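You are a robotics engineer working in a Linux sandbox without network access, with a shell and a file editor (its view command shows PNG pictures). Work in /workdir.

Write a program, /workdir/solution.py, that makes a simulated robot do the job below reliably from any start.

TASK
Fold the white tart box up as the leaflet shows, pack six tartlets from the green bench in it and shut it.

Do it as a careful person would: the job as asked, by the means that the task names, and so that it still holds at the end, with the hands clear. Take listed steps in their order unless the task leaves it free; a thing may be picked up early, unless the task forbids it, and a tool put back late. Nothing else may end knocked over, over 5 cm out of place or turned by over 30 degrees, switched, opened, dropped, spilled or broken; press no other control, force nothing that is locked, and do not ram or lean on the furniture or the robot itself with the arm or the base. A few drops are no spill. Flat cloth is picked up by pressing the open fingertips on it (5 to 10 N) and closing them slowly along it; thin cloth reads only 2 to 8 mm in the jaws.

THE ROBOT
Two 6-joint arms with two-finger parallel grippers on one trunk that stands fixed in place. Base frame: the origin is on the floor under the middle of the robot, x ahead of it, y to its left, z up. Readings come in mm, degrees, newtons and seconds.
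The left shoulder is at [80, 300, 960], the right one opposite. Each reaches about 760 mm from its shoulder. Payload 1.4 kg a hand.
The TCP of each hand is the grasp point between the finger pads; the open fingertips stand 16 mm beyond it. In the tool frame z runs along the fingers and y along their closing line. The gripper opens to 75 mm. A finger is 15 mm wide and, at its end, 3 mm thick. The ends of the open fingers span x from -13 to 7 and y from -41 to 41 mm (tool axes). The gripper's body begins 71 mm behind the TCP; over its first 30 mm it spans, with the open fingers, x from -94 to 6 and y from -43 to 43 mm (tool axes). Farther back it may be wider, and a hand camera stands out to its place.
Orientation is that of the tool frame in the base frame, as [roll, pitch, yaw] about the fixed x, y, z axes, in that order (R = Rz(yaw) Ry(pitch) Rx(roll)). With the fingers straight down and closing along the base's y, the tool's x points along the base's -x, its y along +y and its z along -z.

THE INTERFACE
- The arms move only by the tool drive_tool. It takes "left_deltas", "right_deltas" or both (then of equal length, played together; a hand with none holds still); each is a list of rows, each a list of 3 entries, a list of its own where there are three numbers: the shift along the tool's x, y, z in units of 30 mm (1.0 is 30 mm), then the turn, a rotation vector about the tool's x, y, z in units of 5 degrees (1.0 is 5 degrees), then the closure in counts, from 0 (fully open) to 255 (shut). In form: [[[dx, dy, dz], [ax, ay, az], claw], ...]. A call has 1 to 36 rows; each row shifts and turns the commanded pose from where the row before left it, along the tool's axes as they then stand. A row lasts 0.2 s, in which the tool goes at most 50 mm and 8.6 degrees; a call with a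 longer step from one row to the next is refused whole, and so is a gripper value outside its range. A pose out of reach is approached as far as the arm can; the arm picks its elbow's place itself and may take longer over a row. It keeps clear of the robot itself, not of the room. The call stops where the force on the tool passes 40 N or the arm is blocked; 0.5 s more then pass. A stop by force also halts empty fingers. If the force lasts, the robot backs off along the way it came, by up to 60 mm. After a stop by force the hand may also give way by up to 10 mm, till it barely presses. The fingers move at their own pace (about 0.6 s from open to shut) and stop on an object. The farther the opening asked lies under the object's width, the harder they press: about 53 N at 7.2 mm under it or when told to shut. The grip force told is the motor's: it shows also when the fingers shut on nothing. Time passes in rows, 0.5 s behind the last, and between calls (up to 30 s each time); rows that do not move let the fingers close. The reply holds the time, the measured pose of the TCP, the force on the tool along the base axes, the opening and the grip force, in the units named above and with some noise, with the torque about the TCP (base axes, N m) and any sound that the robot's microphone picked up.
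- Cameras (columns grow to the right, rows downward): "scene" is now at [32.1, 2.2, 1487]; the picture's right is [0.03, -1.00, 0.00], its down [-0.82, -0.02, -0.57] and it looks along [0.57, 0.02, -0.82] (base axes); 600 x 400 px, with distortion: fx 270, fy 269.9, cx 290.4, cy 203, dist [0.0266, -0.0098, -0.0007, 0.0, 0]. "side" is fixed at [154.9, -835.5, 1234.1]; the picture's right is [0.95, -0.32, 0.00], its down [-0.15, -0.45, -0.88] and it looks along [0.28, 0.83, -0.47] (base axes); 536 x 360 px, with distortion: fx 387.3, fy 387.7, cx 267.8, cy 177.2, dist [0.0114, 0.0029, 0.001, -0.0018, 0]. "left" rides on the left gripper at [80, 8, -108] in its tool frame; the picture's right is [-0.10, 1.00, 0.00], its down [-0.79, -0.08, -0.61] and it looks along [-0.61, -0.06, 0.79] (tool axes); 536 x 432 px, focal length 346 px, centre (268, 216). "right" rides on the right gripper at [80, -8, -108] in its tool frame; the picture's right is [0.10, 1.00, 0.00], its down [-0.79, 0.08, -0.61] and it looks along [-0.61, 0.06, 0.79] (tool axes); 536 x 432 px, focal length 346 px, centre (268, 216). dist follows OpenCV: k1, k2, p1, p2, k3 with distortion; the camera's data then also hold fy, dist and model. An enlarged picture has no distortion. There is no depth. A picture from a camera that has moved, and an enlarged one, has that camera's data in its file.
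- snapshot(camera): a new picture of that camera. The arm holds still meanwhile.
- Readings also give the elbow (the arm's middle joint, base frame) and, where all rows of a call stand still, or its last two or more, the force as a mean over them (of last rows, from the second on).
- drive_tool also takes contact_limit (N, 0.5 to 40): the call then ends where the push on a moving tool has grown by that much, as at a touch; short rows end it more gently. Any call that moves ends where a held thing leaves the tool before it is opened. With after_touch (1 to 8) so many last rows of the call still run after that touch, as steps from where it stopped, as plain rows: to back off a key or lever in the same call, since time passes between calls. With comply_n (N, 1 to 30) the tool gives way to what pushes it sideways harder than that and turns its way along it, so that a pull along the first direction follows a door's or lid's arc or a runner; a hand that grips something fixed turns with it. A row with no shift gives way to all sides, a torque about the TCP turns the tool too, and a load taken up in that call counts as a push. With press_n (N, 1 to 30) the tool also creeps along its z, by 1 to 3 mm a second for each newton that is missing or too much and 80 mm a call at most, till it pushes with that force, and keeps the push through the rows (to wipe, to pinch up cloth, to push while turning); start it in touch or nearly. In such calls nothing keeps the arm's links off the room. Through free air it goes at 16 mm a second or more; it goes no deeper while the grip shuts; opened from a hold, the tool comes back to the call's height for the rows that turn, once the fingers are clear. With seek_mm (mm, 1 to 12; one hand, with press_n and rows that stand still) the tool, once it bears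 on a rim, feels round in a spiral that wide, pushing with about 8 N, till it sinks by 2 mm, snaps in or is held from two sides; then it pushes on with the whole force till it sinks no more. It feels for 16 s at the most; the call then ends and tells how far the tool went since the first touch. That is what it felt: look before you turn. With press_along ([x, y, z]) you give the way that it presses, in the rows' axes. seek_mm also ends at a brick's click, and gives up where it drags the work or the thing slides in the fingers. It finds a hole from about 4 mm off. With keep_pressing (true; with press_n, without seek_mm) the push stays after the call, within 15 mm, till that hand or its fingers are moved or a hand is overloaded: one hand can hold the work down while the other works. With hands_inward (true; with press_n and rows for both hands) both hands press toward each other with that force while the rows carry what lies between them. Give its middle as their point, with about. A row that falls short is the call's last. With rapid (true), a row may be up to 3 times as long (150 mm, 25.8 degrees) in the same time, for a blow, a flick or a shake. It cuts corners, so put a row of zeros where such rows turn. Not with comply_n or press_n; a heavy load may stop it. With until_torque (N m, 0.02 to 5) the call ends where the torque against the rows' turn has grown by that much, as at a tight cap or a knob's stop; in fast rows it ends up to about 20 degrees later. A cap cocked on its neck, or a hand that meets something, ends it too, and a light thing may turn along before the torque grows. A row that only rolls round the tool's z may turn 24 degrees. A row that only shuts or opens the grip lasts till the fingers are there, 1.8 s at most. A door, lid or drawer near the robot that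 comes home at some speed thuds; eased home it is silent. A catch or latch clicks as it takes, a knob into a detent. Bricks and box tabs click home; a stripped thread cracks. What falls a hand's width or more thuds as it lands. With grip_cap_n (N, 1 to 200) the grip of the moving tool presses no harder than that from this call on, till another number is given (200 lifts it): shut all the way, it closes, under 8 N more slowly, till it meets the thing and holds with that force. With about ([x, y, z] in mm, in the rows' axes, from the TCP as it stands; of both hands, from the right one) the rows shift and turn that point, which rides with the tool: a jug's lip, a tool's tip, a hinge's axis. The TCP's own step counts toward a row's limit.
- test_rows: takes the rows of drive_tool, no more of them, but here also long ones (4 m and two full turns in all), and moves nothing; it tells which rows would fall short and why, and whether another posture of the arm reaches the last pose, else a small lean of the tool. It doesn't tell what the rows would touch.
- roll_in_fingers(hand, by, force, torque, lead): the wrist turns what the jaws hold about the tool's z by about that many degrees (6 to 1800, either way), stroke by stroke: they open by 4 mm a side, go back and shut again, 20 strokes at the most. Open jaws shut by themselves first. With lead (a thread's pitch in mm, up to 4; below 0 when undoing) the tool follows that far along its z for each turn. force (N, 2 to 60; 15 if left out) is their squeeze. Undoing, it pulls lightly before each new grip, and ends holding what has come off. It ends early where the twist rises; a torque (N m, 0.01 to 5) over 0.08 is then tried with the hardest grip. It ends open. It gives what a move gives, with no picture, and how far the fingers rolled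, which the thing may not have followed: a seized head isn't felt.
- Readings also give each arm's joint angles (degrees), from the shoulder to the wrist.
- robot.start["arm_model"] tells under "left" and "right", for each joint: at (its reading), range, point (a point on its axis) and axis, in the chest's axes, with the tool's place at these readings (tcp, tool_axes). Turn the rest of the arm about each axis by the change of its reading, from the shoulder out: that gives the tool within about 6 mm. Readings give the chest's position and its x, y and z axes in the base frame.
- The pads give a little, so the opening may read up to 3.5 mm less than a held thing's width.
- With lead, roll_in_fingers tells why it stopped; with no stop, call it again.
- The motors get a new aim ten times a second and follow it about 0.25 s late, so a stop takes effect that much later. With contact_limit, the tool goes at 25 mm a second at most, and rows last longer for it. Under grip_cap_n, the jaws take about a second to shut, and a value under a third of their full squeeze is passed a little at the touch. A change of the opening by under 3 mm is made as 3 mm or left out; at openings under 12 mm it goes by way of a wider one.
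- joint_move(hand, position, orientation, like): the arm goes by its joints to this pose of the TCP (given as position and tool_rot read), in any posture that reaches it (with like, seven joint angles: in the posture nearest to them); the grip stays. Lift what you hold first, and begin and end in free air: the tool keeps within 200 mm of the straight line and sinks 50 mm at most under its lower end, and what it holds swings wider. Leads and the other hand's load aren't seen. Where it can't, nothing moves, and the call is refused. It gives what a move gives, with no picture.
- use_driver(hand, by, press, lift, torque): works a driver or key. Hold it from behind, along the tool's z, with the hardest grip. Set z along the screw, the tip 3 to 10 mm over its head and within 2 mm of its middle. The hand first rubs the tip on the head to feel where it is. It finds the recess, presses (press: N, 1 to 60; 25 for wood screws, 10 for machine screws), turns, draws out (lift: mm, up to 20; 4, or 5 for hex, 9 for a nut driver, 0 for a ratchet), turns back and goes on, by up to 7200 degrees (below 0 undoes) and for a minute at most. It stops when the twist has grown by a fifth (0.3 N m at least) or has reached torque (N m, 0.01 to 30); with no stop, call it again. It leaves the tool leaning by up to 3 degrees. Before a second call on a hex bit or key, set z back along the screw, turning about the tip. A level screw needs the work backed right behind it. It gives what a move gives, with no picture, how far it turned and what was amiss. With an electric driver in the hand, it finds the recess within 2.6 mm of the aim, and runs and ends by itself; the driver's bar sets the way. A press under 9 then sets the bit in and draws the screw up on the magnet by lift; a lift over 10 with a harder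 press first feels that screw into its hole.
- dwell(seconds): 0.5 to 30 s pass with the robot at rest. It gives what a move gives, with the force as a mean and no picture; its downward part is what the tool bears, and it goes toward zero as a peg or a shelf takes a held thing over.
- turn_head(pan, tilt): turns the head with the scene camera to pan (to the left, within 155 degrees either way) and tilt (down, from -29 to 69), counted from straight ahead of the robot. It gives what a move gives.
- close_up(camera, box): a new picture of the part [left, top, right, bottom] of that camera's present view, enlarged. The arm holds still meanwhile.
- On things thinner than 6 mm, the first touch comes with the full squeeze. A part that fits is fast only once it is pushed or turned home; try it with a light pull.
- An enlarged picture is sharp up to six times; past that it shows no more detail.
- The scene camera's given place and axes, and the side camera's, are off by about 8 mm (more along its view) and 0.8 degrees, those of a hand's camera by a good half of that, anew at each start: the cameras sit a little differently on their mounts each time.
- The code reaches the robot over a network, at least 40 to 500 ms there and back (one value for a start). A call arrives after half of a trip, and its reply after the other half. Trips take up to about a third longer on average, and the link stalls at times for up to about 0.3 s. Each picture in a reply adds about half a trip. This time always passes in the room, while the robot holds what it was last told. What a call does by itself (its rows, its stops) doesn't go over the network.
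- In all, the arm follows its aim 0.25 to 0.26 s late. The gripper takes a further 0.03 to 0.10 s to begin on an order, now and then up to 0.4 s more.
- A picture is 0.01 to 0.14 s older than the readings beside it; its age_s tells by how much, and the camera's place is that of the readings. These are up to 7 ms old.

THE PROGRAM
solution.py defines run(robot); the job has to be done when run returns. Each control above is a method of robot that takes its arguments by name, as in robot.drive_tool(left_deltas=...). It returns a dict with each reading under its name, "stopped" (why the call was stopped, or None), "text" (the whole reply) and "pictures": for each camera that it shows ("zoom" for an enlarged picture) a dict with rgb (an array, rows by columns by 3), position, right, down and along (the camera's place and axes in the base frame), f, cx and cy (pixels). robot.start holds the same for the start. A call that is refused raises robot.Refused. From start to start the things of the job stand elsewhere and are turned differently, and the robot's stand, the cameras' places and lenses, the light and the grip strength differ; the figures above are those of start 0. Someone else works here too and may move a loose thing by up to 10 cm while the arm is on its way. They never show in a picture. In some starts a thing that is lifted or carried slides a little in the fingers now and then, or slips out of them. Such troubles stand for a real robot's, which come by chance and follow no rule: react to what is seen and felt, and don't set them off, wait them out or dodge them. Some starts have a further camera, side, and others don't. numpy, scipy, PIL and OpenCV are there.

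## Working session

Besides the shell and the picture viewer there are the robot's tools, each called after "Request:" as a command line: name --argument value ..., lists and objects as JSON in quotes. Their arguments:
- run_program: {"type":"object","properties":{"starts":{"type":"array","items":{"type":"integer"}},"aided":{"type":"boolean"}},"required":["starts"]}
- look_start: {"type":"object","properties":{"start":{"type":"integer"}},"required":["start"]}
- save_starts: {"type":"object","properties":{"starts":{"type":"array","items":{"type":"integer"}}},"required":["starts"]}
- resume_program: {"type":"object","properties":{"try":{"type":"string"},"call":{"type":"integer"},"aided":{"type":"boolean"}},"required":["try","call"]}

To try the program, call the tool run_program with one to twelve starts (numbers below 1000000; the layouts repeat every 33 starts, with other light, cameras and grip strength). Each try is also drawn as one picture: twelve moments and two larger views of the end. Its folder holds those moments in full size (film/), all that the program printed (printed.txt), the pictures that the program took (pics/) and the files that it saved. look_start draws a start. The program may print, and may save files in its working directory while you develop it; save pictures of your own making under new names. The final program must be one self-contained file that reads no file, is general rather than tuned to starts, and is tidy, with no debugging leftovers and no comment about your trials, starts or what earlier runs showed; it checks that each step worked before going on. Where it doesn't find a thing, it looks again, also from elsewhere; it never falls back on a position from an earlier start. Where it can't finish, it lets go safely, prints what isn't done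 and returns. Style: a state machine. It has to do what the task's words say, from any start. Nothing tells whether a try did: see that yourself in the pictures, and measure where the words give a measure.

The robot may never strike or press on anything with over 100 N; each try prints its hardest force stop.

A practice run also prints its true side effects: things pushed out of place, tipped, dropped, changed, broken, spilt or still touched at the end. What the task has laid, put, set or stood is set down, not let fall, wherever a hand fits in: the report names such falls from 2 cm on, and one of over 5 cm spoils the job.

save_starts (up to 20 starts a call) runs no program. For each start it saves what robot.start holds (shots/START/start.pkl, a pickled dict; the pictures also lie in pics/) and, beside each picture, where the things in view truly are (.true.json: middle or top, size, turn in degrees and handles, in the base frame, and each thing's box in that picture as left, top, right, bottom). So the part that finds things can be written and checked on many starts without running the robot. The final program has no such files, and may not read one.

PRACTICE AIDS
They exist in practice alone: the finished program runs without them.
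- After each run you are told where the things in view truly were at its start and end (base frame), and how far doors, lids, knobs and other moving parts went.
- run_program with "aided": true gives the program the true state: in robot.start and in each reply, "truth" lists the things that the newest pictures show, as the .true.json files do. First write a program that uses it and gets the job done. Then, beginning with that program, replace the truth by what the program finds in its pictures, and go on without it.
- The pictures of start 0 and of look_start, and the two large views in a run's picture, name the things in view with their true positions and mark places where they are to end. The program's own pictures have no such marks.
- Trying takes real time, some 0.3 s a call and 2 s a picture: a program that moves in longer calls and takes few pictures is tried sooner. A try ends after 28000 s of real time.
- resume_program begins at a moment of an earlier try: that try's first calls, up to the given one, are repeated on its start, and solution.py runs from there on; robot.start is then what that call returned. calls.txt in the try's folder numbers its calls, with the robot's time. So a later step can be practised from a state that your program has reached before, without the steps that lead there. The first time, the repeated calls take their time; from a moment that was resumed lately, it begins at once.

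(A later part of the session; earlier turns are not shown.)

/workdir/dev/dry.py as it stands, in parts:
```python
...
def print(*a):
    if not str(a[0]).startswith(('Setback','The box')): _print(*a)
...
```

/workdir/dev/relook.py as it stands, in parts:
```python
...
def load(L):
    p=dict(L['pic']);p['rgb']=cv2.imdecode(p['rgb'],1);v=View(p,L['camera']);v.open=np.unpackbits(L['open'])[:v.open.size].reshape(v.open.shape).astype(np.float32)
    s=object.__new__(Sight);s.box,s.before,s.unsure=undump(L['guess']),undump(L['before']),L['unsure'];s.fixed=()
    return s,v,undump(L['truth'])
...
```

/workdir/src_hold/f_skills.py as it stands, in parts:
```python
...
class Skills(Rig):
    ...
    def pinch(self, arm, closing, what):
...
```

```bash
cd /workdir; python3 - <<'E'
import pickle,glob,numpy as np
D=[(r.split('start')[1].split('/')[0],*x) for r in sorted(glob.glob('runs/106_*/pinch.pkl')) for x in pickle.load(open(r,'rb'))]
for v in 'abcde':
    d=[x for x in D if x[1]==v];a=np.array([x[4:] for x in d],float)
    print(v,len(d),'stops',(a[:,0]>0).mean().round(2),'dur',np.percentile(a[:,1],[10,50,90]).round(1),'w1',np.percentile(a[:,2],[2,10,30,50,70,90,98]).round(1),'g1',np.percentile(a[:,3],[10,50,90,98]).round(1),'w2',np.percentile(a[:,4],[2,10,30,50,70,90,98]).round(1),'g2',np.percentile(a[:,5],[10,50,90,98]).round(1),'changed',(abs(a[:,2]-a[:,4])>.6).sum())
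    for x in d:
        if max(x[7],x[9])>4.6 or min(x[6],x[8])<40.5 or (abs(x[6]-x[8])>.6 and v!='e'): print('    ',x[0],x[2],x[3],'stop',x[4],f'{x[5]:.1f}s {x[6]}/{x[7]} > {x[8]}/{x[9]}')
E
tail -1 runs/106_start5/log.txt | cut -c1-900
```

```text
a 160 stops 0.61 dur [1.  1.5 1.9] w1 [42.2 42.6 43.3 44.  44.1 44.5 45.3] g1 [0.1 1.  2.2 3. ] w2 [42.4 42.8 43.3 44.  44.1 44.5 44.7] g2 [0.1 1.1 2.2 2.9] changed 17
     12 2 33 stop 0 2.1s 45.2/0.0 > 43.7/0.7
     12 4 26 stop 2 1.6s 45.2/0.2 > 44.5/0.6
     12 5 15 stop 1 1.7s 45.2/0.1 > 44.5/0.1
     12 5 35 stop 0 2.1s 45.2/0.1 > 44.1/0.5
     3 0 15 stop 1 1.5s 45.4/0.1 > 43.6/1.5
     3 2 3 stop 0 1.7s 38.1/17.8 > 44.2/0.2
     3 2 23 stop 0 1.1s 42.1/1.2 > 43.6/3.2
     3 2 33 stop 0 2.1s 45.3/0.1 > 43.8/0.1
     5 2 8 stop 0 1.7s 37.4/15.2 > 41.1/2.5
     5 4 1 stop 0 1.0s 41.8/3.0 > 43.3/2.0
     5 4 16 stop 0 1.6s 44.8/0.1 > 44.0/0.3
     5 4 21 stop 0 1.7s 45.1/0.1 > 43.3/0.8
     5 4 26 stop 0 1.9s 45.1/0.0 > 44.4/0.1
     9 2 3 stop 2 1.4s 45.4/1.2 > 44.0/1.6
     9 2 23 stop 0 1.8s 45.2/0.0 > 44.2/0.0
     9 5 15 stop 0 2.0s 45.2/0.0 > 43.6/0.6
     9 5 35 stop 0 1.3s 42.4/0.9 > 43.2/11.5
b 160 stops 0.54 dur [0.9 1.4 1.7] w1 [42.4 42.8 43.7 44.  44.2 44.5 45.2] g1 [0.  1.  1.9 2.4] w2 [42.4 42.8 43.7 44.  44.1 44.5 44.8] g2 [0.1 1.1 1.9 2.7] changed 12
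     12 5 11 stop 1 1.8s 44.5/0.6 > 41.8/27.9
     3 0 11 stop 0 1.7s 45.4/0.0 > 44.5/0.5
     3 0 26 stop 0 1.5s 45.3/0.1 > 43.5/0.5
     3 0 31 stop 0 1.2s 45.3/0.1 > 43.5/0.8
     3 2 14 stop 0 1.0s 42.1/1.6 > 43.5/1.0
     3 2 19 stop 0 0.9s 42.4/1.3 > 43.6/1.0
     3 4 22 stop 1 0.8s 40.4/6.7 > 44.4/1.3
     3 5 1 stop 1 1.5s 44.9/1.6 > 44.2/12.1
     5 2 34 stop 0 0.8s 42.5/1.8 > 45.5/0.7
     9 2 9 stop 0 1.3s 45.2/0.0 > 43.6/0.3
     9 2 24 stop 0 1.8s 45.2/0.1 > 43.8/0.4
     9 5 1 stop 1 1.4s 45.2/0.9 > 44.2/1.5
c 160 stops 0.01 dur [1.2 1.4 2.1] w1 [42.6 44.  44.1 44.4 44.8 45.6 46. ] g1 [ 0.1  0.7  1.9 20.5] w2 [43.7 44.  44.1 44.5 45.  45.8 46. ] g2 [0.1 0.7 1.6 2.4] changed 8
     12 0 12 stop 0 1.9s 46.7/10.5 > 45.6/0.8
     12 2 10 stop 0 2.1s 41.0/27.2 > 45.6/1.1
     12 3 19 stop 0 2.1s 41.8/31.3 > 45.2/0.4
     3 2 0 stop 0 2.2s 42.9/3.2 > 45.9/0.1
     3 4 3 stop 0 1.7s 40.4/22.7 > 45.4/0.7
     3 4 18 stop 0 1.7s 46.6/0.7 > 45.8/0.7
     3 5 32 stop 0 2.2s 43.0/5.3 > 45.8/0.7
     9 3 14 stop 0 2.2s 43.6/35.9 > 45.6/0.9
d 160 stops 0.62 dur [1.3 1.7 2.2] w1 [42.5 42.8 43.7 44.  44.2 44.6 45.3] g1 [0.  0.8 2.1 2.5] w2 [42.6 42.8 43.7 44.  44.1 44.5 44.8] g2 [0.1 0.9 1.9 2.9] changed 17
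     12 0 23 stop 2 1.9s 45.6/0.8 > 44.5/0.4
     12 3 35 stop 0 2.0s 44.8/0.0 > 44.1/0.9
     12 4 9 stop 4 1.7s 45.2/0.3 > 43.7/1.2
     12 5 23 stop 2 1.6s 45.2/0.2 > 43.7/0.6
     12 5 38 stop 0 2.0s 44.8/0.2 > 44.1/0.4
     3 0 3 stop 3 1.4s 45.4/0.7 > 43.0/2.9
     3 0 33 stop 0 2.2s 45.3/0.2 > 43.4/0.8
     3 2 6 stop 0 1.8s 45.1/0.1 > 44.4/0.1
     3 3 0 stop 2 1.6s 44.5/0.3 > 43.9/0.4
     5 1 17 stop 0 1.8s 45.1/0.0 > 44.0/0.0
     5 2 36 stop 3 1.3s 45.5/0.1 > 44.4/1.2
     5 3 0 stop 3 0.9s 42.2/2.7 > 44.8/0.0
     5 4 4 stop 0 1.8s 45.1/0.0 > 43.3/0.7
     5 4 29 stop 0 1.8s 45.1/0.0 > 43.3/0.4
     9 2 11 stop 0 2.8s 44.8/0.1 > 43.8/0.0
     9 3 0 stop 2 1.0s 42.0/2.3 > 44.6/0.0
     9 4 39 stop 0 1.9s 44.6/0.2 > 43.8/0.7
e 160 stops 0.0 dur [1.  1.2 1.7] w1 [25.4 39.4 41.  41.8 42.4 43.3 44.7] g1 [ 1.7  5.  10.8 16.9] w2 [20.5 37.9 39.  41.  41.4 42.6 44.7] g2 [ 1.9  2.6  4.7 11.2] changed 100
     12 0 4 stop 0 1.5s 42.6/17.3 > 39.1/5.0
     12 0 14 stop 0 1.2s 42.6/6.7 > 41.4/2.0
     12 0 19 stop 0 1.2s 42.6/10.5 > 41.0/2.3
     12 0 24 stop 0 1.2s 41.4/5.1 > 41.0/2.3
     12 0 34 stop 0 1.2s 42.6/13.7 > 39.5/2.5
     12 0 39 stop 0 1.2s 42.2/8.9 > 40.7/2.0
     12 1 3 stop 0 1.2s 42.9/5.4 > 42.2/2.9
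     12 1 18 stop 0 1.5s 41.4/5.4 > 41.0/2.7
     12 1 38 stop 0 2.1s 44.5/1.9 > 40.3/3.7
     12 2 12 stop 0 1.2s 41.8/8.3 > 41.0/2.6
     12 2 17 stop 0 1.0s 44.5/9.9 > 41.0/2.6
     12 2 22 stop 0 1.4s 42.6/4.8 > 42.2/2.2
     12 2 27 stop 0 1.4s 42.6/1.8 > 38.4/4.6
     12 2 32 stop 0 1.2s 42.2/2.6 > 38.8/3.4
     12 2 37 stop 0 1.2s 41.8/4.8 > 41.4/2.6
     12 3 11 stop 0 1.4s 42.6/10.2 > 41.0/3.8
     12 3 36 stop 0 1.4s 39.5/7.2 > 38.8/2.3
     12 4 10 stop 0 1.2s 42.9/4.8 > 42.2/2.2
     12 4 30 stop 0 1.2s 41.4/5.9 > 40.7/2.0
     12 4 35 stop 0 1.2s 42.2/4.2 > 37.2/4.7
     12 5 4 stop 0 1.7s 44.1/0.7 > 40.3/4.6
     12 5 9 stop 0 1.2s 41.8/3.2 > 37.2/5.1
     12 5 14 stop 0 1.2s 42.2/5.2 > 37.2/4.4
     12 5 19 stop 0 1.2s 41.8/4.8 > 36.9/4.5
     12 5 29 stop 0 1.4s 39.5/7.9 > 38.8/3.1
     12 5 34 stop 0 1.2s 41.0/4.2 > 37.2/8.4
     12 5 39 stop 0 1.4s 40.7/10.7 > 39.1/2.9
     3 0 14 stop 0 1.0s 42.1/6.6 > 41.2/2.4
     3 0 29 stop 0 1.1s 42.3/11.6 > 38.5/5.5
     3 0 34 stop 0 1.3s 41.9/1.5 > 37.9/5.7
     3 0 39 stop 0 3.6s 0.0/42.3 > 0.0/42.4
     3 2 2 stop 0 1.1s 42.4/7.6 > 41.5/4.3
     3 2 12 stop 0 1.0s 42.4/1.8 > 39.1/3.5
     3 2 17 stop 0 1.3s 40.0/8.7 > 39.0/3.5
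     3 2 22 stop 0 1.2s 41.1/10.7 > 39.6/3.4
     3 2 37 stop 0 1.2s 40.5/8.8 > 38.5/3.7
     3 3 1 stop 0 1.0s 42.1/6.4 > 41.4/2.5
     3 3 6 stop 0 1.5s 41.2/14.9 > 39.1/4.5
     3 3 16 stop 0 1.3s 42.4/1.3 > 37.0/11.3
     3 3 21 stop 0 1.2s 39.4/3.1 > 39.1/1.7
     3 3 26 stop 0 1.3s 40.5/1.3 > 36.4/3.6
     3 3 31 stop 0 3.7s 0.0/0.1 > 0.0/0.0
     3 3 36 stop 0 3.5s 0.0/42.3 > 0.0/42.7
     3 4 5 stop 0 1.6s 41.1/6.4 > 40.8/5.0
     3 4 10 stop 0 1.9s 40.9/1.6 > 39.4/6.8
     3 4 15 stop 0 1.1s 42.8/9.8 > 41.5/3.9
     3 4 20 stop 0 1.1s 43.4/9.8 > 41.9/3.4
     3 4 25 stop 0 1.8s 40.6/5.2 > 40.5/4.2
     3 4 30 stop 0 1.0s 42.8/5.3 > 42.1/2.2
     3 4 35 stop 0 1.1s 42.1/5.0 > 41.5/2.7
     3 5 9 stop 0 1.0s 41.5/5.4 > 40.9/2.6
     3 5 14 stop 0 1.6s 39.8/8.9 > 39.0/4.5
     3 5 19 stop 0 1.0s 42.4/6.8 > 41.5/2.7
     3 5 24 stop 0 1.0s 42.1/7.4 > 41.2/3.2
     3 5 29 stop 0 1.0s 42.4/6.7 > 41.7/2.5
     3 5 34 stop 0 1.1s 43.0/9.7 > 41.7/2.8
     5 1 3 stop 0 1.0s 44.0/1.8 > 39.2/6.1
     5 1 8 stop 0 1.0s 41.8/6.0 > 41.1/3.2
     5 1 13 stop 0 1.0s 41.4/12.0 > 39.6/2.7
     5 1 18 stop 0 6.1s 22.6/13.5 > 17.0/19.2
     5 1 23 stop 0 1.2s 38.9/3.6 > 38.9/1.9
     5 1 28 stop 0 1.2s 39.2/6.8 > 38.1/2.3
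     5 1 33 stop 0 1.2s 39.6/6.7 > 38.9/1.7
     5 1 38 stop 0 1.2s 38.5/3.8 > 38.5/2.2
     5 2 22 stop 0 1.2s 40.7/11.7 > 39.2/3.0
     5 2 37 stop 0 1.0s 42.2/10.6 > 40.7/2.0
     5 3 1 stop 0 1.0s 41.4/4.7 > 41.1/2.2
     5 3 6 stop 0 1.0s 42.2/8.8 > 41.1/2.7
     5 3 11 stop 0 1.0s 42.2/9.2 > 40.7/2.4
     5 3 21 stop 0 1.0s 42.5/7.1 > 41.4/1.8
     5 3 26 stop 0 1.5s 41.1/20.7 > 38.1/5.9
     5 3 36 stop 0 1.0s 42.2/8.7 > 41.1/2.2
     5 4 0 stop 0 0.9s 42.9/12.8 > 41.4/3.6
     5 4 5 stop 0 1.0s 41.4/5.2 > 36.6/5.0
     5 4 10 stop 0 1.2s 40.7/13.4 > 38.9/2.4
     5 4 15 stop 0 1.2s 40.3/9.7 > 38.1/3.0
     5 4 25 stop 0 1.2s 40.3/1.7 > 36.6/5.6
     5 4 30 stop 0 1.1s 39.2/4.9 > 38.9/3.1
     5 4 35 stop 0 1.1s 40.3/10.8 > 38.9/3.3
     5 5 4 stop 0 0.9s 41.8/6.1 > 41.1/2.3
     5 5 9 stop 0 0.9s 42.9/11.0 > 41.4/1.9
     5 5 19 stop 0 1.0s 42.5/12.1 > 40.7/2.0
     5 5 29 stop 0 0.9s 42.5/10.1 > 41.1/2.7
     5 5 39 stop 0 1.0s 42.2/6.3 > 41.4/1.9
     9 2 2 stop 0 1.1s 43.0/10.3 > 41.2/3.0
     9 2 7 stop 0 1.1s 41.6/1.7 > 38.2/4.2
     9 2 12 stop 0 1.3s 39.4/4.8 > 38.8/1.9
     9 2 17 stop 0 1.3s 39.6/4.6 > 38.8/2.9
     9 2 22 stop 0 1.3s 39.2/6.5 > 38.0/2.8
     9 2 27 stop 0 1.3s 39.6/5.9 > 38.8/2.5
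     9 2 32 stop 0 1.4s 39.2/8.3 > 38.0/3.4
     9 2 37 stop 0 1.4s 39.4/5.5 > 38.8/2.5
     9 3 1 stop 0 1.2s 42.0/6.7 > 41.2/2.4
     9 3 6 stop 0 1.0s 43.0/12.0 > 41.0/2.5
     9 3 21 stop 0 1.1s 42.8/9.3 > 41.2/2.0
     9 3 26 stop 0 1.1s 42.4/6.3 > 41.6/2.5
     9 4 5 stop 0 1.3s 38.8/5.9 > 38.0/3.0
     9 4 10 stop 0 1.3s 39.6/8.2 > 38.4/2.6
     9 4 15 stop 0 1.2s 40.0/10.5 > 38.4/3.2
     9 4 20 stop 0 1.5s 39.6/5.8 > 38.8/2.8
     9 4 25 stop 0 1.3s 40.2/7.6 > 38.2/2.8
     9 4 30 stop 0 1.3s 38.8/6.9 > 38.0/3.2
     9 4 35 stop 0 1.3s 39.8/10.3 > 38.2/2.7
     9 5 4 stop 0 1.3s 40.6/6.6 > 39.6/2.9
     9 5 9 stop 0 1.9s 39.6/2.4 > 39.6/3.2
     9 5 14 stop 0 1.2s 41.8/12.0 > 37.6/3.7
     9 5 19 stop 0 1.1s 42.2/6.1 > 39.8/1.8
     9 5 24 stop 0 1.3s 41.2/1.4 > 37.4/4.1
     9 5 29 stop 0 1.1s 41.8/3.7 > 39.6/10.9
     9 5 34 stop 0 1.8s 38.0/5.4 > 37.6/3.6
     9 5 39 stop 0 1.8s 39.2/7.2 > 38.2/3.1
[{'name': 'tartlet', 'centre': [305.0, 18.0, 760.0], 'size': [49.0, 49.0, 19.0], 'yaw': -72.0, 'tilt': 0, 'foot_top_z': [750.0, 769.0]}, {'name': 'tartlet', 'centre': [417.0, 152.0, 760.0], 'size': [49.0, 49.0, 19.0], 'yaw': 25.0, 'tilt': 0, 'foot_top_z': [750.0, 769.0]}, {'name': 'tartlet', 'centre': [426.0, 20.0, 760.0], 'size': [49.0, 49.0, 19.0], 'yaw': -15.0, 'tilt': 0, 'foot_top_z': [750.0, 769.0]}, {'name': 'tartlet', 'centre': [520.0, 31.0, 758.0], 'size': [49.0, 49.0, 19.0], 'yaw': 91.0, 'tilt': 5, 'foot_top_z': [746.0, 770.0]}, {'name': 'tartlet', 'centre': [324.0, 110.0, 760.0], 'size': [49.0, 49.0, 19.0], 'yaw': -64.0, 'tilt': 0, 'foot_top_z': [750.0, 769.0]}, {'name': 'tartlet', 'centre': [596.0, 35.0, 760.0], 'size': [49.0, 49.0, 19.0], 'yaw': 140.0, 'tilt': 0, 'foot_top_z': [750.0, 769.0]}]
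```

```bash
cd /workdir && cp dev/x.py dev/x_pinch106.py && cp dev/x_normal.py dev/x.py && sh dev/mk.sh && wc -l src/*.py && cat dev/mk.sh && cat dev/x.py && cat dev/lab.py && cat dev/final.py && cat dev/f.sh
```

```text
   168 src/a_geom.py
   106 src/b_box.py
   212 src/c_eyes.py
   332 src/d_rig.py
   356 src/e_sight.py
   155 src/f_hands.py
   431 src/g_fold.py
   238 src/h_pack.py
   167 src/i_shut.py
    95 src/j_job.py
     2 src/z_run.py
  2262 total
#!/bin/sh
# usage: mk.sh [run_start call]  -> builds solution.py from src + lab + x.py
cd /workdir; python3 - "$@" <<'PY'
import sys,pickle,glob
src=''.join(open(f).read() for f in sorted(glob.glob('src/[a-y]_*.py')))+open('dev/lab.py').read()
if len(sys.argv)>2:
    d=glob.glob(f'runs/{sys.argv[1]}*')[0];m=pickle.load(open(d+'/marks.pkl','rb'))[int(sys.argv[2])];src+=f'\nRESUME={m!r}\n';print(d[5:],m[0])
src+=open('dev/x.py').read();open('solution.py','w').write(src);compile(src,'solution.py','exec')
PY
class X(Lab,Job):
    def main(s): s.work()
import pickle,zlib,time
LOG = open('log.txt', 'w')
np.set_printoptions(precision=1, suppress=True, linewidth=200)
def log(*a):
    if not a: return
    print(*[round(float(x),1) if isinstance(x,(float,np.floating)) else x for x in a], file=LOG); LOG.flush()
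RESUME=None;TRACE=12
def short(k): return ''.join(x[0] for x in k.split())
class Counter:
    def __init__(s,robot,n): s._r=robot; s.n=n; s.start=robot.start; s.Refused=robot.Refused; s.known={}; s.B=None; s.tilt=0; s.tarts=[]; s.t=0; s.note(robot.start)
    def note(s,r):
        s.t=r.get('time',s.t)
        for t in r.get('truth',[]):
            if 'now' in t and 'tart box' in t['name']:
                s.known[t['name'][15:].replace('right','near').replace('left','far').replace('lid wing','wing').replace('lid flap','flap').replace('tuck ','')]=t['now']
            if t['name']=='white tart box': s.B=pose([t['centre'][0],t['centre'][1],750],turn(UP,t['yaw'])) if t['tilt']<6 else pose(t['centre'],turn(UP,t['yaw'])@turn([1,0,0],t['tilt']))@shift(z=-1.4); s.tilt=t['tilt']
        ta=[t['centre']+[t['tilt']] for t in r.get('truth',[]) if t['name']=='tartlet']
        if ta: s.tarts=ta
        if r.get('stopped'): log('  !!',r['stopped'][:150])
        for l in r.get('text','').split('\n'):
            if any(k in l for k in('sound','hear','click','short','thud')): log('  !!',l[:160])
    def __getattr__(s,k):
        f=getattr(s._r,k)
        def g(**kw):
            s.n+=1; B=s.B; r=f(**kw); s.note(r)
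            if 'pictures' in r and r['pictures']: s.pic=list(r['pictures'].values())[0]
            if B is not None and np.linalg.norm(s.B[:3,3]-B[:3,3])>TRACE: log('  ~moved',(s.B[:2,3]-B[:2,3]).round(),k,where())
            return r
        return g
def where(tb=None):
    import traceback
    return [f.name+':'+str(f.lineno) for f in (traceback.extract_tb(tb) if tb else traceback.extract_stack()) if f.name not in('g','send','move','run','main','<module>','withdraw','where','<lambda>','work') and 'solution' in f.filename][-3:]
KINDS=('Arm','Box','Lens')
def dump(o):
    if type(o).__name__ in KINDS: return (type(o).__name__,{k:dump(v) for k,v in o.__dict__.items()})
    return o
def undump(o):
    if isinstance(o,tuple) and len(o)==2 and isinstance(o[0],str) and o[0] in KINDS:
        x=object.__new__(globals()[o[0]]); x.__dict__.update({k:undump(v) for k,v in o[1].items()}); return x
    return o
class Lab:
    "mixin for experiments: compares with the truth, marks for resuming"
    G=np.eye(4);verbose=False;watch=()
    def __init__(s,robot):
        s.marks={};s.looks=[];s.t0=time.time()
        if RESUME:
            d=pickle.loads(zlib.decompress(RESUME[1])); s.robot=Counter(robot,RESUME[0]); s.robot.known,s.robot.B,s.robot.tarts=d.pop('_truth')
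            s.__dict__.update({k:undump(v) for k,v in d.items()}); s.reading=robot.start
        else: super().__init__(Counter(robot,0))
    def mark(s,name):
        d={k:dump(v) for k,v in s.__dict__.items() if k not in('robot','marks','reading','looks','result','t0','verbose','watch','setbacks','sightings')}; d['_truth']=(s.robot.known,s.robot.B,s.robot.tarts)
        s.marks[s.robot.n]=(s.robot.n,zlib.compress(pickle.dumps(d))); pickle.dump(s.marks,open('marks.pkl','wb')); log(f'@{s.robot.n}',name,f't={s.robot.t:.0f}/{time.time()-s.t0:.0f}')
    def trouble(s,e):
        log('SETBACK',str(e)[:110],where(e.__traceback__),s.truth());s.setbacks=getattr(s,'setbacks',0)+1
        if s.setbacks>s.patience: raise SystemExit('patience')
    patience=5
    def truth(s):
        R=s.robot
        if R.B is None: return ''
        return f"box{R.B[:2,3].round()} y{bearing(R.B[:,0])%360:.0f} t{R.tilt:.0f} "+' '.join(f"{short(k)}={v:.0f}" for k,v in R.known.items() if (k in s.unsure or k in s.watch))
    def show(s,arm,tag=''):
        B=invert(s.box.place if s.robot.B is None else s.G@s.robot.B); M=arm.pose; w=arm.opening
        if tag in('picked','set','left'):
            t=np.array(s.robot.tarts);p=apply(s.G,t[:,:3]);i=np.linalg.norm(p-M[:3,3],axis=1).argmin();H=frame(UP,-M[:3,0])
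            return log('   >',tag,'tart-tcp',H.T@(p[i]-M[:3,3]),'in box',apply(B,p[i]).round(),'tilt',t[i,3],'err',H.T@(M[:3,3]-arm.aim[:3,3]),'w',w,'g',s.reading[arm.hand+'_gripper_force'])
        log('   >',tag,arm.hand[0],'tips',apply(B@M,[0,w/2,16]).round(),apply(B@M,[0,-w/2,16]).round() if w>4 else '','err',(B[:3,:3]@(M[:3,3]-arm.aim[:3,3])).round(),'F',(B[:3,:3]@s.reading[arm.hand+'_ft_force']).round(),'w',w,'g',round(s.reading[arm.hand+'_gripper_force']),s.truth())
    def note(s,arm,error,band):
        open('settle.txt','a').write(' '.join(map(str,[SIGN[arm.hand],*np.r_[arm.goal,error,band,arm.way,arm.trim.ravel()].round(2)]))+'\n')
    def adjust(s):
        super().adjust()
        if s.robot.B is not None: s.G=s.box.place@invert(s.robot.B)
    def report(s,view,box,agreed,shown,lifted):
        R=s.robot;T=None if R.B is None else Box(s.G@R.B,dict(R.known))
        pic={**R.pic,'rgb':cv2.imencode('.png',R.pic['rgb'])[1]}
        s.looks.append(dict(n=R.n,pic=pic,camera=view.camera,open=np.packbits(view.open>0),guess=dump(s.box),before=dump(s.before),unsure=s.unsure,lifted=lifted,truth=dump(T),found=dump(box)))
        pickle.dump(s.looks,open('looks.pkl','wb'))
        names=[k for k in NAMES if k in s.unsure or (T and abs(T.angles[k]-box.angles[k])>(4,8)[k in('wall top','inner wall')])]
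        log(f' {"conf" if lifted=="confirm" else "look"}{R.n} {agreed/(shown+10):.2f}',box.place[:2,3].round(),round(bearing(box.place[:,0])%360),'e',offset(T.place,box.place)[[0,1,5]].round() if T else '',
            ' '.join(f"{short(k)}={box.angles[k]:.0f}"+(f"({T.angles[k]:.0f})" if T else '') for k in names))

def run(robot):
    s=X(robot)
    try: s.main()
    except (Exception,SystemExit) as e: log('FAILED',repr(e)[:200],where(e.__traceback__))
"builds the final solution.py: src without the development hooks"
import glob,re
src=''.join(open(f).read().rstrip('\n')+'\n\n\n' for f in sorted(glob.glob('/workdir/src/[a-z]_*.py')))
lines=[l for l in src.split('\n') if not re.match(r'\s*(log\(|self\.(show|mark|report|trouble|note)\(|self\.result = )',l)]
out=re.sub(r'\n{4,}','\n\n\n','\n'.join(lines)).rstrip('\n')+'\n'
compile(out,'solution.py','exec');open('/workdir/solution.py','w').write(out);print(len(out.split('\n')),'lines')
#!/bin/sh
# f.sh run_start from-regex to-regex [grep -v]
cd /workdir; sed 's/  */ /g; s/\[ /[/g; s/ \]/]/g; s/\.\([] ]\)/\1/g; s/ t0//; s/tips //' runs/$1/log.txt | awk -v a="$2" -v b="$3" '$0~a{p=1} p{print} p&&$0~b{exit}' | grep -v -E "^ conf|!! right hand would|!! left hand would${4:+|$4}" | cut -c1-${W:-160}
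```

```bash
cd /workdir && cat src/h_pack.py
```

```text
# ------------------------------------------------------------------ the tartlets

SLOTS = np.array([(x, y, 0.) for x in (-57, 57, 0) for y in (-26, 31)])
BENCH_WIDTH, TRAY_WIDTH, HOLD_WIDTH = 68., 55., 47.
# The jaws close on a tartlet to a set opening, where its crust presses back with 1 to 3 N. A short last step keeps them from overshooting.
GRIP_WIDTHS = (48.7, 44.6)
TRAY_TILTS, BENCH_TILTS = (0, 8, 16, 24), (0, 8, 16, 24, 31, 38, 43, 46, 48.5, 50)


def round_tartlet(spot, ground, tilt, way):
    """The hand's pose round a tartlet: the fingers lean out by tilt along the heading way, and close level."""
    z = heading(way) * sin(tilt) - UP * cos(tilt)
    height = 3 + TIP * cos(tilt) + 7 * sin(tilt)
    return pose([*spot, ground + 14] - z * (height - 14) / cos(tilt), frame(z, -heading(way)))


def hand_gap(arm, T, width, things):
    """The gap between things and an arm whose fingers are taken as the tapering plates that they are."""
    x, y, z = apply(invert(T), things[:, :3]).T
    out = np.abs(y) - width / 2
    heel, thickness = np.interp(z, [-56, -45, TIP], [-97, -64, -9]), np.interp(z, [-60, -15, TIP], [26, 7, 3])
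    fingers = np.max([z - TIP, -71 - z, x - 7, .72 * (heel - x), -out, out - thickness], 0) - things[:, 3]
    return min(fingers.min(), gap_between(arm.balls(T, width)[FINGER_BALLS:], things))


class Packing(Folding):
    """Moving tartlets: out of the blank's way, and into the tray."""

    def on_floor(self, spot):
        return apply(invert(self.box.place), [*spot, BENCH])[:2]

    def in_tray(self, spot):
        return self.locked() and (np.abs(self.on_floor(spot)) < (100, 76)).all()

    def ground(self, spot):
        return BENCH + CARD * self.in_tray(spot)

    def opening_at(self, spot):
        return TRAY_WIDTH if self.in_tray(spot) else BENCH_WIDTH

    def slots(self):
        return apply(self.box.place, SLOTS)[:, :2]

    def seated(self, spot):
        return cdist([spot], self.slots()).min() < 14

    def in_the_way(self, spot, margin=0):
        x, y = self.work_places()[0][:2, 3]
        return spot[0] < x + 230 + margin and spot[1] < y + 260 + margin

    def around(self, tartlets):
        """Balls on the box and on these tartlets."""
        rims = [apply(self.box.panel(name), RIM_POINT[RIM_PANEL == index]) for index, name in enumerate(NAMES)]
        card = np.vstack(rims + [self.box.points()])
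        card = card[card[:, 2] > BENCH + 8]
        return np.vstack([np.c_[card, np.full(len(card), 2.)], tartlet_balls(tartlets) - [0, 0, 0, 2]])

    def others(self, spot):
        return [other for other in self.tartlets if other is not spot]

    def plan_hold(self, arm, spot, tilt, width, things):
        """The room that the hand has round a tartlet at spot, and its best heading there."""
        other, ground = self.other(arm), self.ground(spot)
        things = things[np.linalg.norm(things[:, :2] - spot, axis=1) < 260]

        def room(way):
            path = [shift(z=z) @ round_tartlet(spot, ground, tilt, way) for z in (0, 25, 65)]
            least = min(arm.leeway(path, width, other), 8)
            return least if least < 0 or not len(things) else min(least, *(hand_gap(arm, T, width, things) * .7 for T in path))

        outward = bearing(spot - arm_base(arm.hand)[:2])
        return max((room(outward + swing) - abs(swing) / 400, outward + swing) for swing in range(-110, 111, 10))

    def plan_transfer(self, spot, targets, others):
        """The arm, tilt and headings with which a tartlet is best taken past others to one of the targets; None if there are none.
        After mishaps, reach to spare counts for more and the choice is varied."""
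        things, plans, dice = self.around(others), [], np.random.default_rng(self.mishaps)
        for arm in self.left, self.right:
            for tilt in TRAY_TILTS if any(map(self.in_tray, [spot, *targets])) else BENCH_TILTS:
                room, way = self.plan_hold(arm, spot, tilt, self.opening_at(spot), things)
                T = round_tartlet(spot, self.ground(spot), tilt, way)
                outward = heading(bearing(spot - arm_base(arm.hand)[:2]))
                spare = np.mean([joint_room(arm.solve(shift(*more * outward) @ T)) > 1 for more in (5, 10, 15, 20)])
                merit = (2 + self.mishaps) * spare - tilt / 30 + dice.normal(0, min(self.mishaps, 3) / 2)
                for rank, target in enumerate(targets if room > 1 else []):
                    room_there, way_there = self.plan_hold(arm, target, tilt, HOLD_WIDTH, things)
                    if room_there > (3.5 if self.in_tray(target) else 1):
                        plans.append((merit + min(room + 2, room_there, 7) - rank / 3, (arm, tilt, spot, way, target, way_there)))
        for _, plan in sorted(plans, key=lambda plan: -plan[0])[:12]:
            with suppress(Setback):
                self.carrying_path(*plan, things)
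                return plan
        return None

    def free_spots(self, spot, gap):
        """Places on the bench that are this far from the box and well clear of the other tartlets."""
        grid = np.array([(x, y) for x in np.arange(self.edge + 42, 600, 18) for y in np.arange(-60, 420, 18.)])
        free = (cdist(grid, self.box.points()[:, :2]).min(1) > gap) & (cdist(grid, self.others(spot) + [(0, 0)]).min(1) > 78)
        return [place for place in grid[free] if self.on_bench(place, 36)]

    def carrying_path(self, arm, tilt, spot, way, target, way_there, things):
        """Poses from spot to target, each between them as low as lets the hand and the tartlet pass well over the things."""
        start, goal = round_tartlet(spot, self.ground(spot), tilt, way), round_tartlet(target, self.ground(target) + 1, tilt, way_there)
        other, load = self.other(arm), tartlet_balls([spot], self.ground(spot))
        load[:, :3] = apply(invert(start), load[:, :3])
        line = [blend(start, goal, t) for t in np.linspace(0, 1, int(apart(start, goal)[0] / 14) + 2)]

        def gap(T):
            return min(hand_gap(arm, T, HOLD_WIDTH, things), gap_between(np.c_[apply(T, load[:, :3]), load[:, 3]], things))

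        def lift(T):
            for least in 15, 10:
                for z in range(16, 135, 4):
                    if arm.room(shift(z=z) @ T, HOLD_WIDTH, other) > .8 and gap(shift(z=z) @ T) > least:
                        return z
            raise Setback('there is no clear way for the tartlet')

        path = [shift(z=z) @ T for z, T in zip(maximum_filter1d([lift(T) for T in line], 5), line)]
        if arm.leeway(path, HOLD_WIDTH, other) < .8 or min(map(gap, path)) < 8:
            raise Setback('there is no clear way for the tartlet')
        return [start] + path + [goal]

    def sight_tartlet(self, arm, spot):
        """The foot of the tartlet that should be at spot, as the hand's own camera sees it."""
        (view, _), ground = self.hand_view(arm), self.ground(spot)
        seen = tartlets_in(view, spot[0] + np.arange(-70, 70.), spot[1] + np.arange(-70, 70.), ground)
        nearest = min(seen, key=lambda other: np.linalg.norm(other - spot), default=None)
        if nearest is None or np.linalg.norm(nearest - spot) > 18:
            raise Setback('the tartlet is not where it was')
        return tartlet_fit(view, np.r_[nearest, ground], 1)

    def sight_load(self, arm, foot):
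        """The foot of the tartlet between the jaws, which should be at foot."""
        view, _ = self.hand_view(arm)
        _, redness, _, seen = view.plan(foot[0] + np.arange(-60, 61.), foot[1] + np.arange(-60, 61.), foot[2] + FILLING_HEIGHT)
        log(' red', 100 * fruit_in(redness, seen)[48:73, 48:73].mean())
        if fruit_in(redness, seen)[48:73, 48:73].mean() < .2:
            raise Setback('there is no tartlet between the jaws')
        for side in 1, -1:
            finger = [(x, side * (arm.opening / 2 + y), z) for x, y, z in ((7, -2, TIP + 2), (-13, -2, TIP + 2), (7, 8, TIP), (-60, -2, -45), (7, 30, -45))]
            cv2.fillConvexPoly(view.open, cv2.convexHull(view.project(apply(arm.pose, finger)).astype(np.int32)), 0)
        return tartlet_fit(view, foot, 2)

    def lower(self, arm, T):
        """Lets the hand down to T, with a stop just above it to work off the joints' lag. There their lead is taken away, or they would creep."""
        self.move(arm, [shift(z=max(arm.aim[2, 3] - T[2, 3] - 4, 18)) @ T, shift(z=5) @ T], step=7)
        self.settle(arm, 3)
        self.move(arm, T, step=3)
        if arm.pose[2, 3] - T[2, 3] > 2:
            self.settle(arm, 1)
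        arm.way[:] = 0
        self.move(arm, arm.aim, rest=0)

    def transfer(self, arm, tilt, spot, way, target, way_there):
        """Picks a tartlet up with a light grip, carries it low and sets it down."""
        log('transfer', arm.hand, tilt, spot, way, target, way_there)
        things, hover = self.around(self.others(spot)), round_tartlet(spot, self.ground(spot), tilt, way)
        self.reach(arm, shift(z=62 if self.in_tray(spot) else 42) @ hover, self.opening_at(spot))
        self.settle(arm)
        foot = self.sight_tartlet(arm, spot)
        log(' sight', foot - np.r_[spot, self.ground(spot)])
        start, *path, goal = self.carrying_path(arm, tilt, foot[:2], way, target, way_there, things)
        self.lower(arm, round_tartlet(foot[:2], foot[2], tilt, way))
        for width in GRIP_WIDTHS:
            self.move(arm, arm.aim, width=width, yielding=True)
        self.show(arm, 'picked')
        load = apply(invert(arm.pose), foot) * [1, 0, 1]
        arm.way_down = path[-1:] + [goal]
        self.move(arm, path, step=16, twist=5, yielding=True)
        self.settle(arm)
        slide = (self.sight_load(arm, apply(arm.pose, load)) - apply(arm.pose, load)) * [1, 1, 0]
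        arm.way_down = path[::-1] + [start]
        self.confirm()
        load += arm.pose[:3, :3].T @ slide * np.clip(np.linalg.norm(slide) / 10, .5, 1)
        log(' load', load, slide)
        arm.way_down = shift(*np.r_[target, self.ground(target) + 1] - apply(goal, load)) @ goal
        self.lower(arm, arm.way_down)
        self.show(arm, 'set')
        self.let_go(arm, TRAY_WIDTH, 62 * UP)
        self.show(arm, 'left')

    def vacancies(self, slots, others):
        """Where a tartlet can go: at each of these slots that is empty, or a little beside it if one of the others stands close."""
        others = others + [(0, 0)]
        empty = [slot for slot in slots if cdist([slot], others).min() > 38]
        steps = [self.box.place[:2, :2] @ (x, y) for x in range(-9, 10, 3) for y in range(-9, 10, 3)]
        places = [max((slot + step for step in steps),
                      key=lambda place: min(cdist([place], others).min(), 56) - np.linalg.norm(place - slot) / 3) for slot in empty]
        return [place for place in places if cdist([place], others).min() > 50]

    def plan_room(self, margin=0):
        """A transfer of a tartlet from where the box is to be folded to a free part of the bench, or None."""
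        for spot in sorted((spot for spot in self.tartlets if self.in_the_way(spot, margin)), key=lambda spot: -spot[1]):
            free = [place for place in self.free_spots(spot, 80) if not self.in_the_way(place, 35)]
            free.sort(key=lambda place: np.linalg.norm(place - spot) / 3 + abs(np.linalg.norm(place - arm_base('left')[:2]) - 400))
            if plan := self.plan_transfer(spot, free[:30:5], self.others(spot)):
                return plan
        return None

    def make_room(self):
        if not (plan := self.plan_room()):
            raise Setback('no hand can take the tartlets out of the way')
        self.transfer(*plan)

    def with_room(self, step):
        """Takes a step of the folding, unless a tartlet has come into its way and has to be moved first."""
        if plan := self.plan_room(-25):
            self.transfer(*plan)
        else:
            step()

    def plan_packing(self):
        """Makes sure that a hand fits at each slot once the slots before it are filled."""
        for count, slot in enumerate(self.slots()):
            things = self.around(self.slots()[:count])
            if not any(self.plan_hold(arm, slot, tilt, HOLD_WIDTH, things)[0] > 4 for arm in (self.right, self.left) for tilt in TRAY_TILTS[::-1]):
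                raise Setback('no pose of the hand will do for packing')

    def plan_relay(self, spot, targets, others):
        """A transfer to a place on the bench from where the tartlet can be taken on to one of the targets."""
        free = sorted(self.free_spots(spot, 62), key=lambda place: np.linalg.norm(place - arm_base('right')[:2] - (200, 0)))
        for place in free[:12:3]:
            if (plan := self.plan_transfer(spot, [place], others)) and self.plan_transfer(place, targets, others):
                return plan
        return None

    def pack_next(self):
        """Puts one more tartlet into the tray, at first into its corners; one that is too far off is first brought nearer."""
        loose = sorted((spot for spot in self.tartlets if not self.seated(spot)),
                       key=lambda spot: (not self.in_tray(spot), np.linalg.norm(spot - arm_base('right')[:2])))
        for slots in self.slots()[:4], self.slots():
            for planner in self.plan_transfer, self.plan_relay:
                for spot in loose:
                    targets = self.vacancies(slots, self.others(spot))
                    if targets and (plan := planner(spot, targets, self.others(spot))):
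                        return self.transfer(*plan)
        raise Setback('no hand can bring another tartlet to the box')
```

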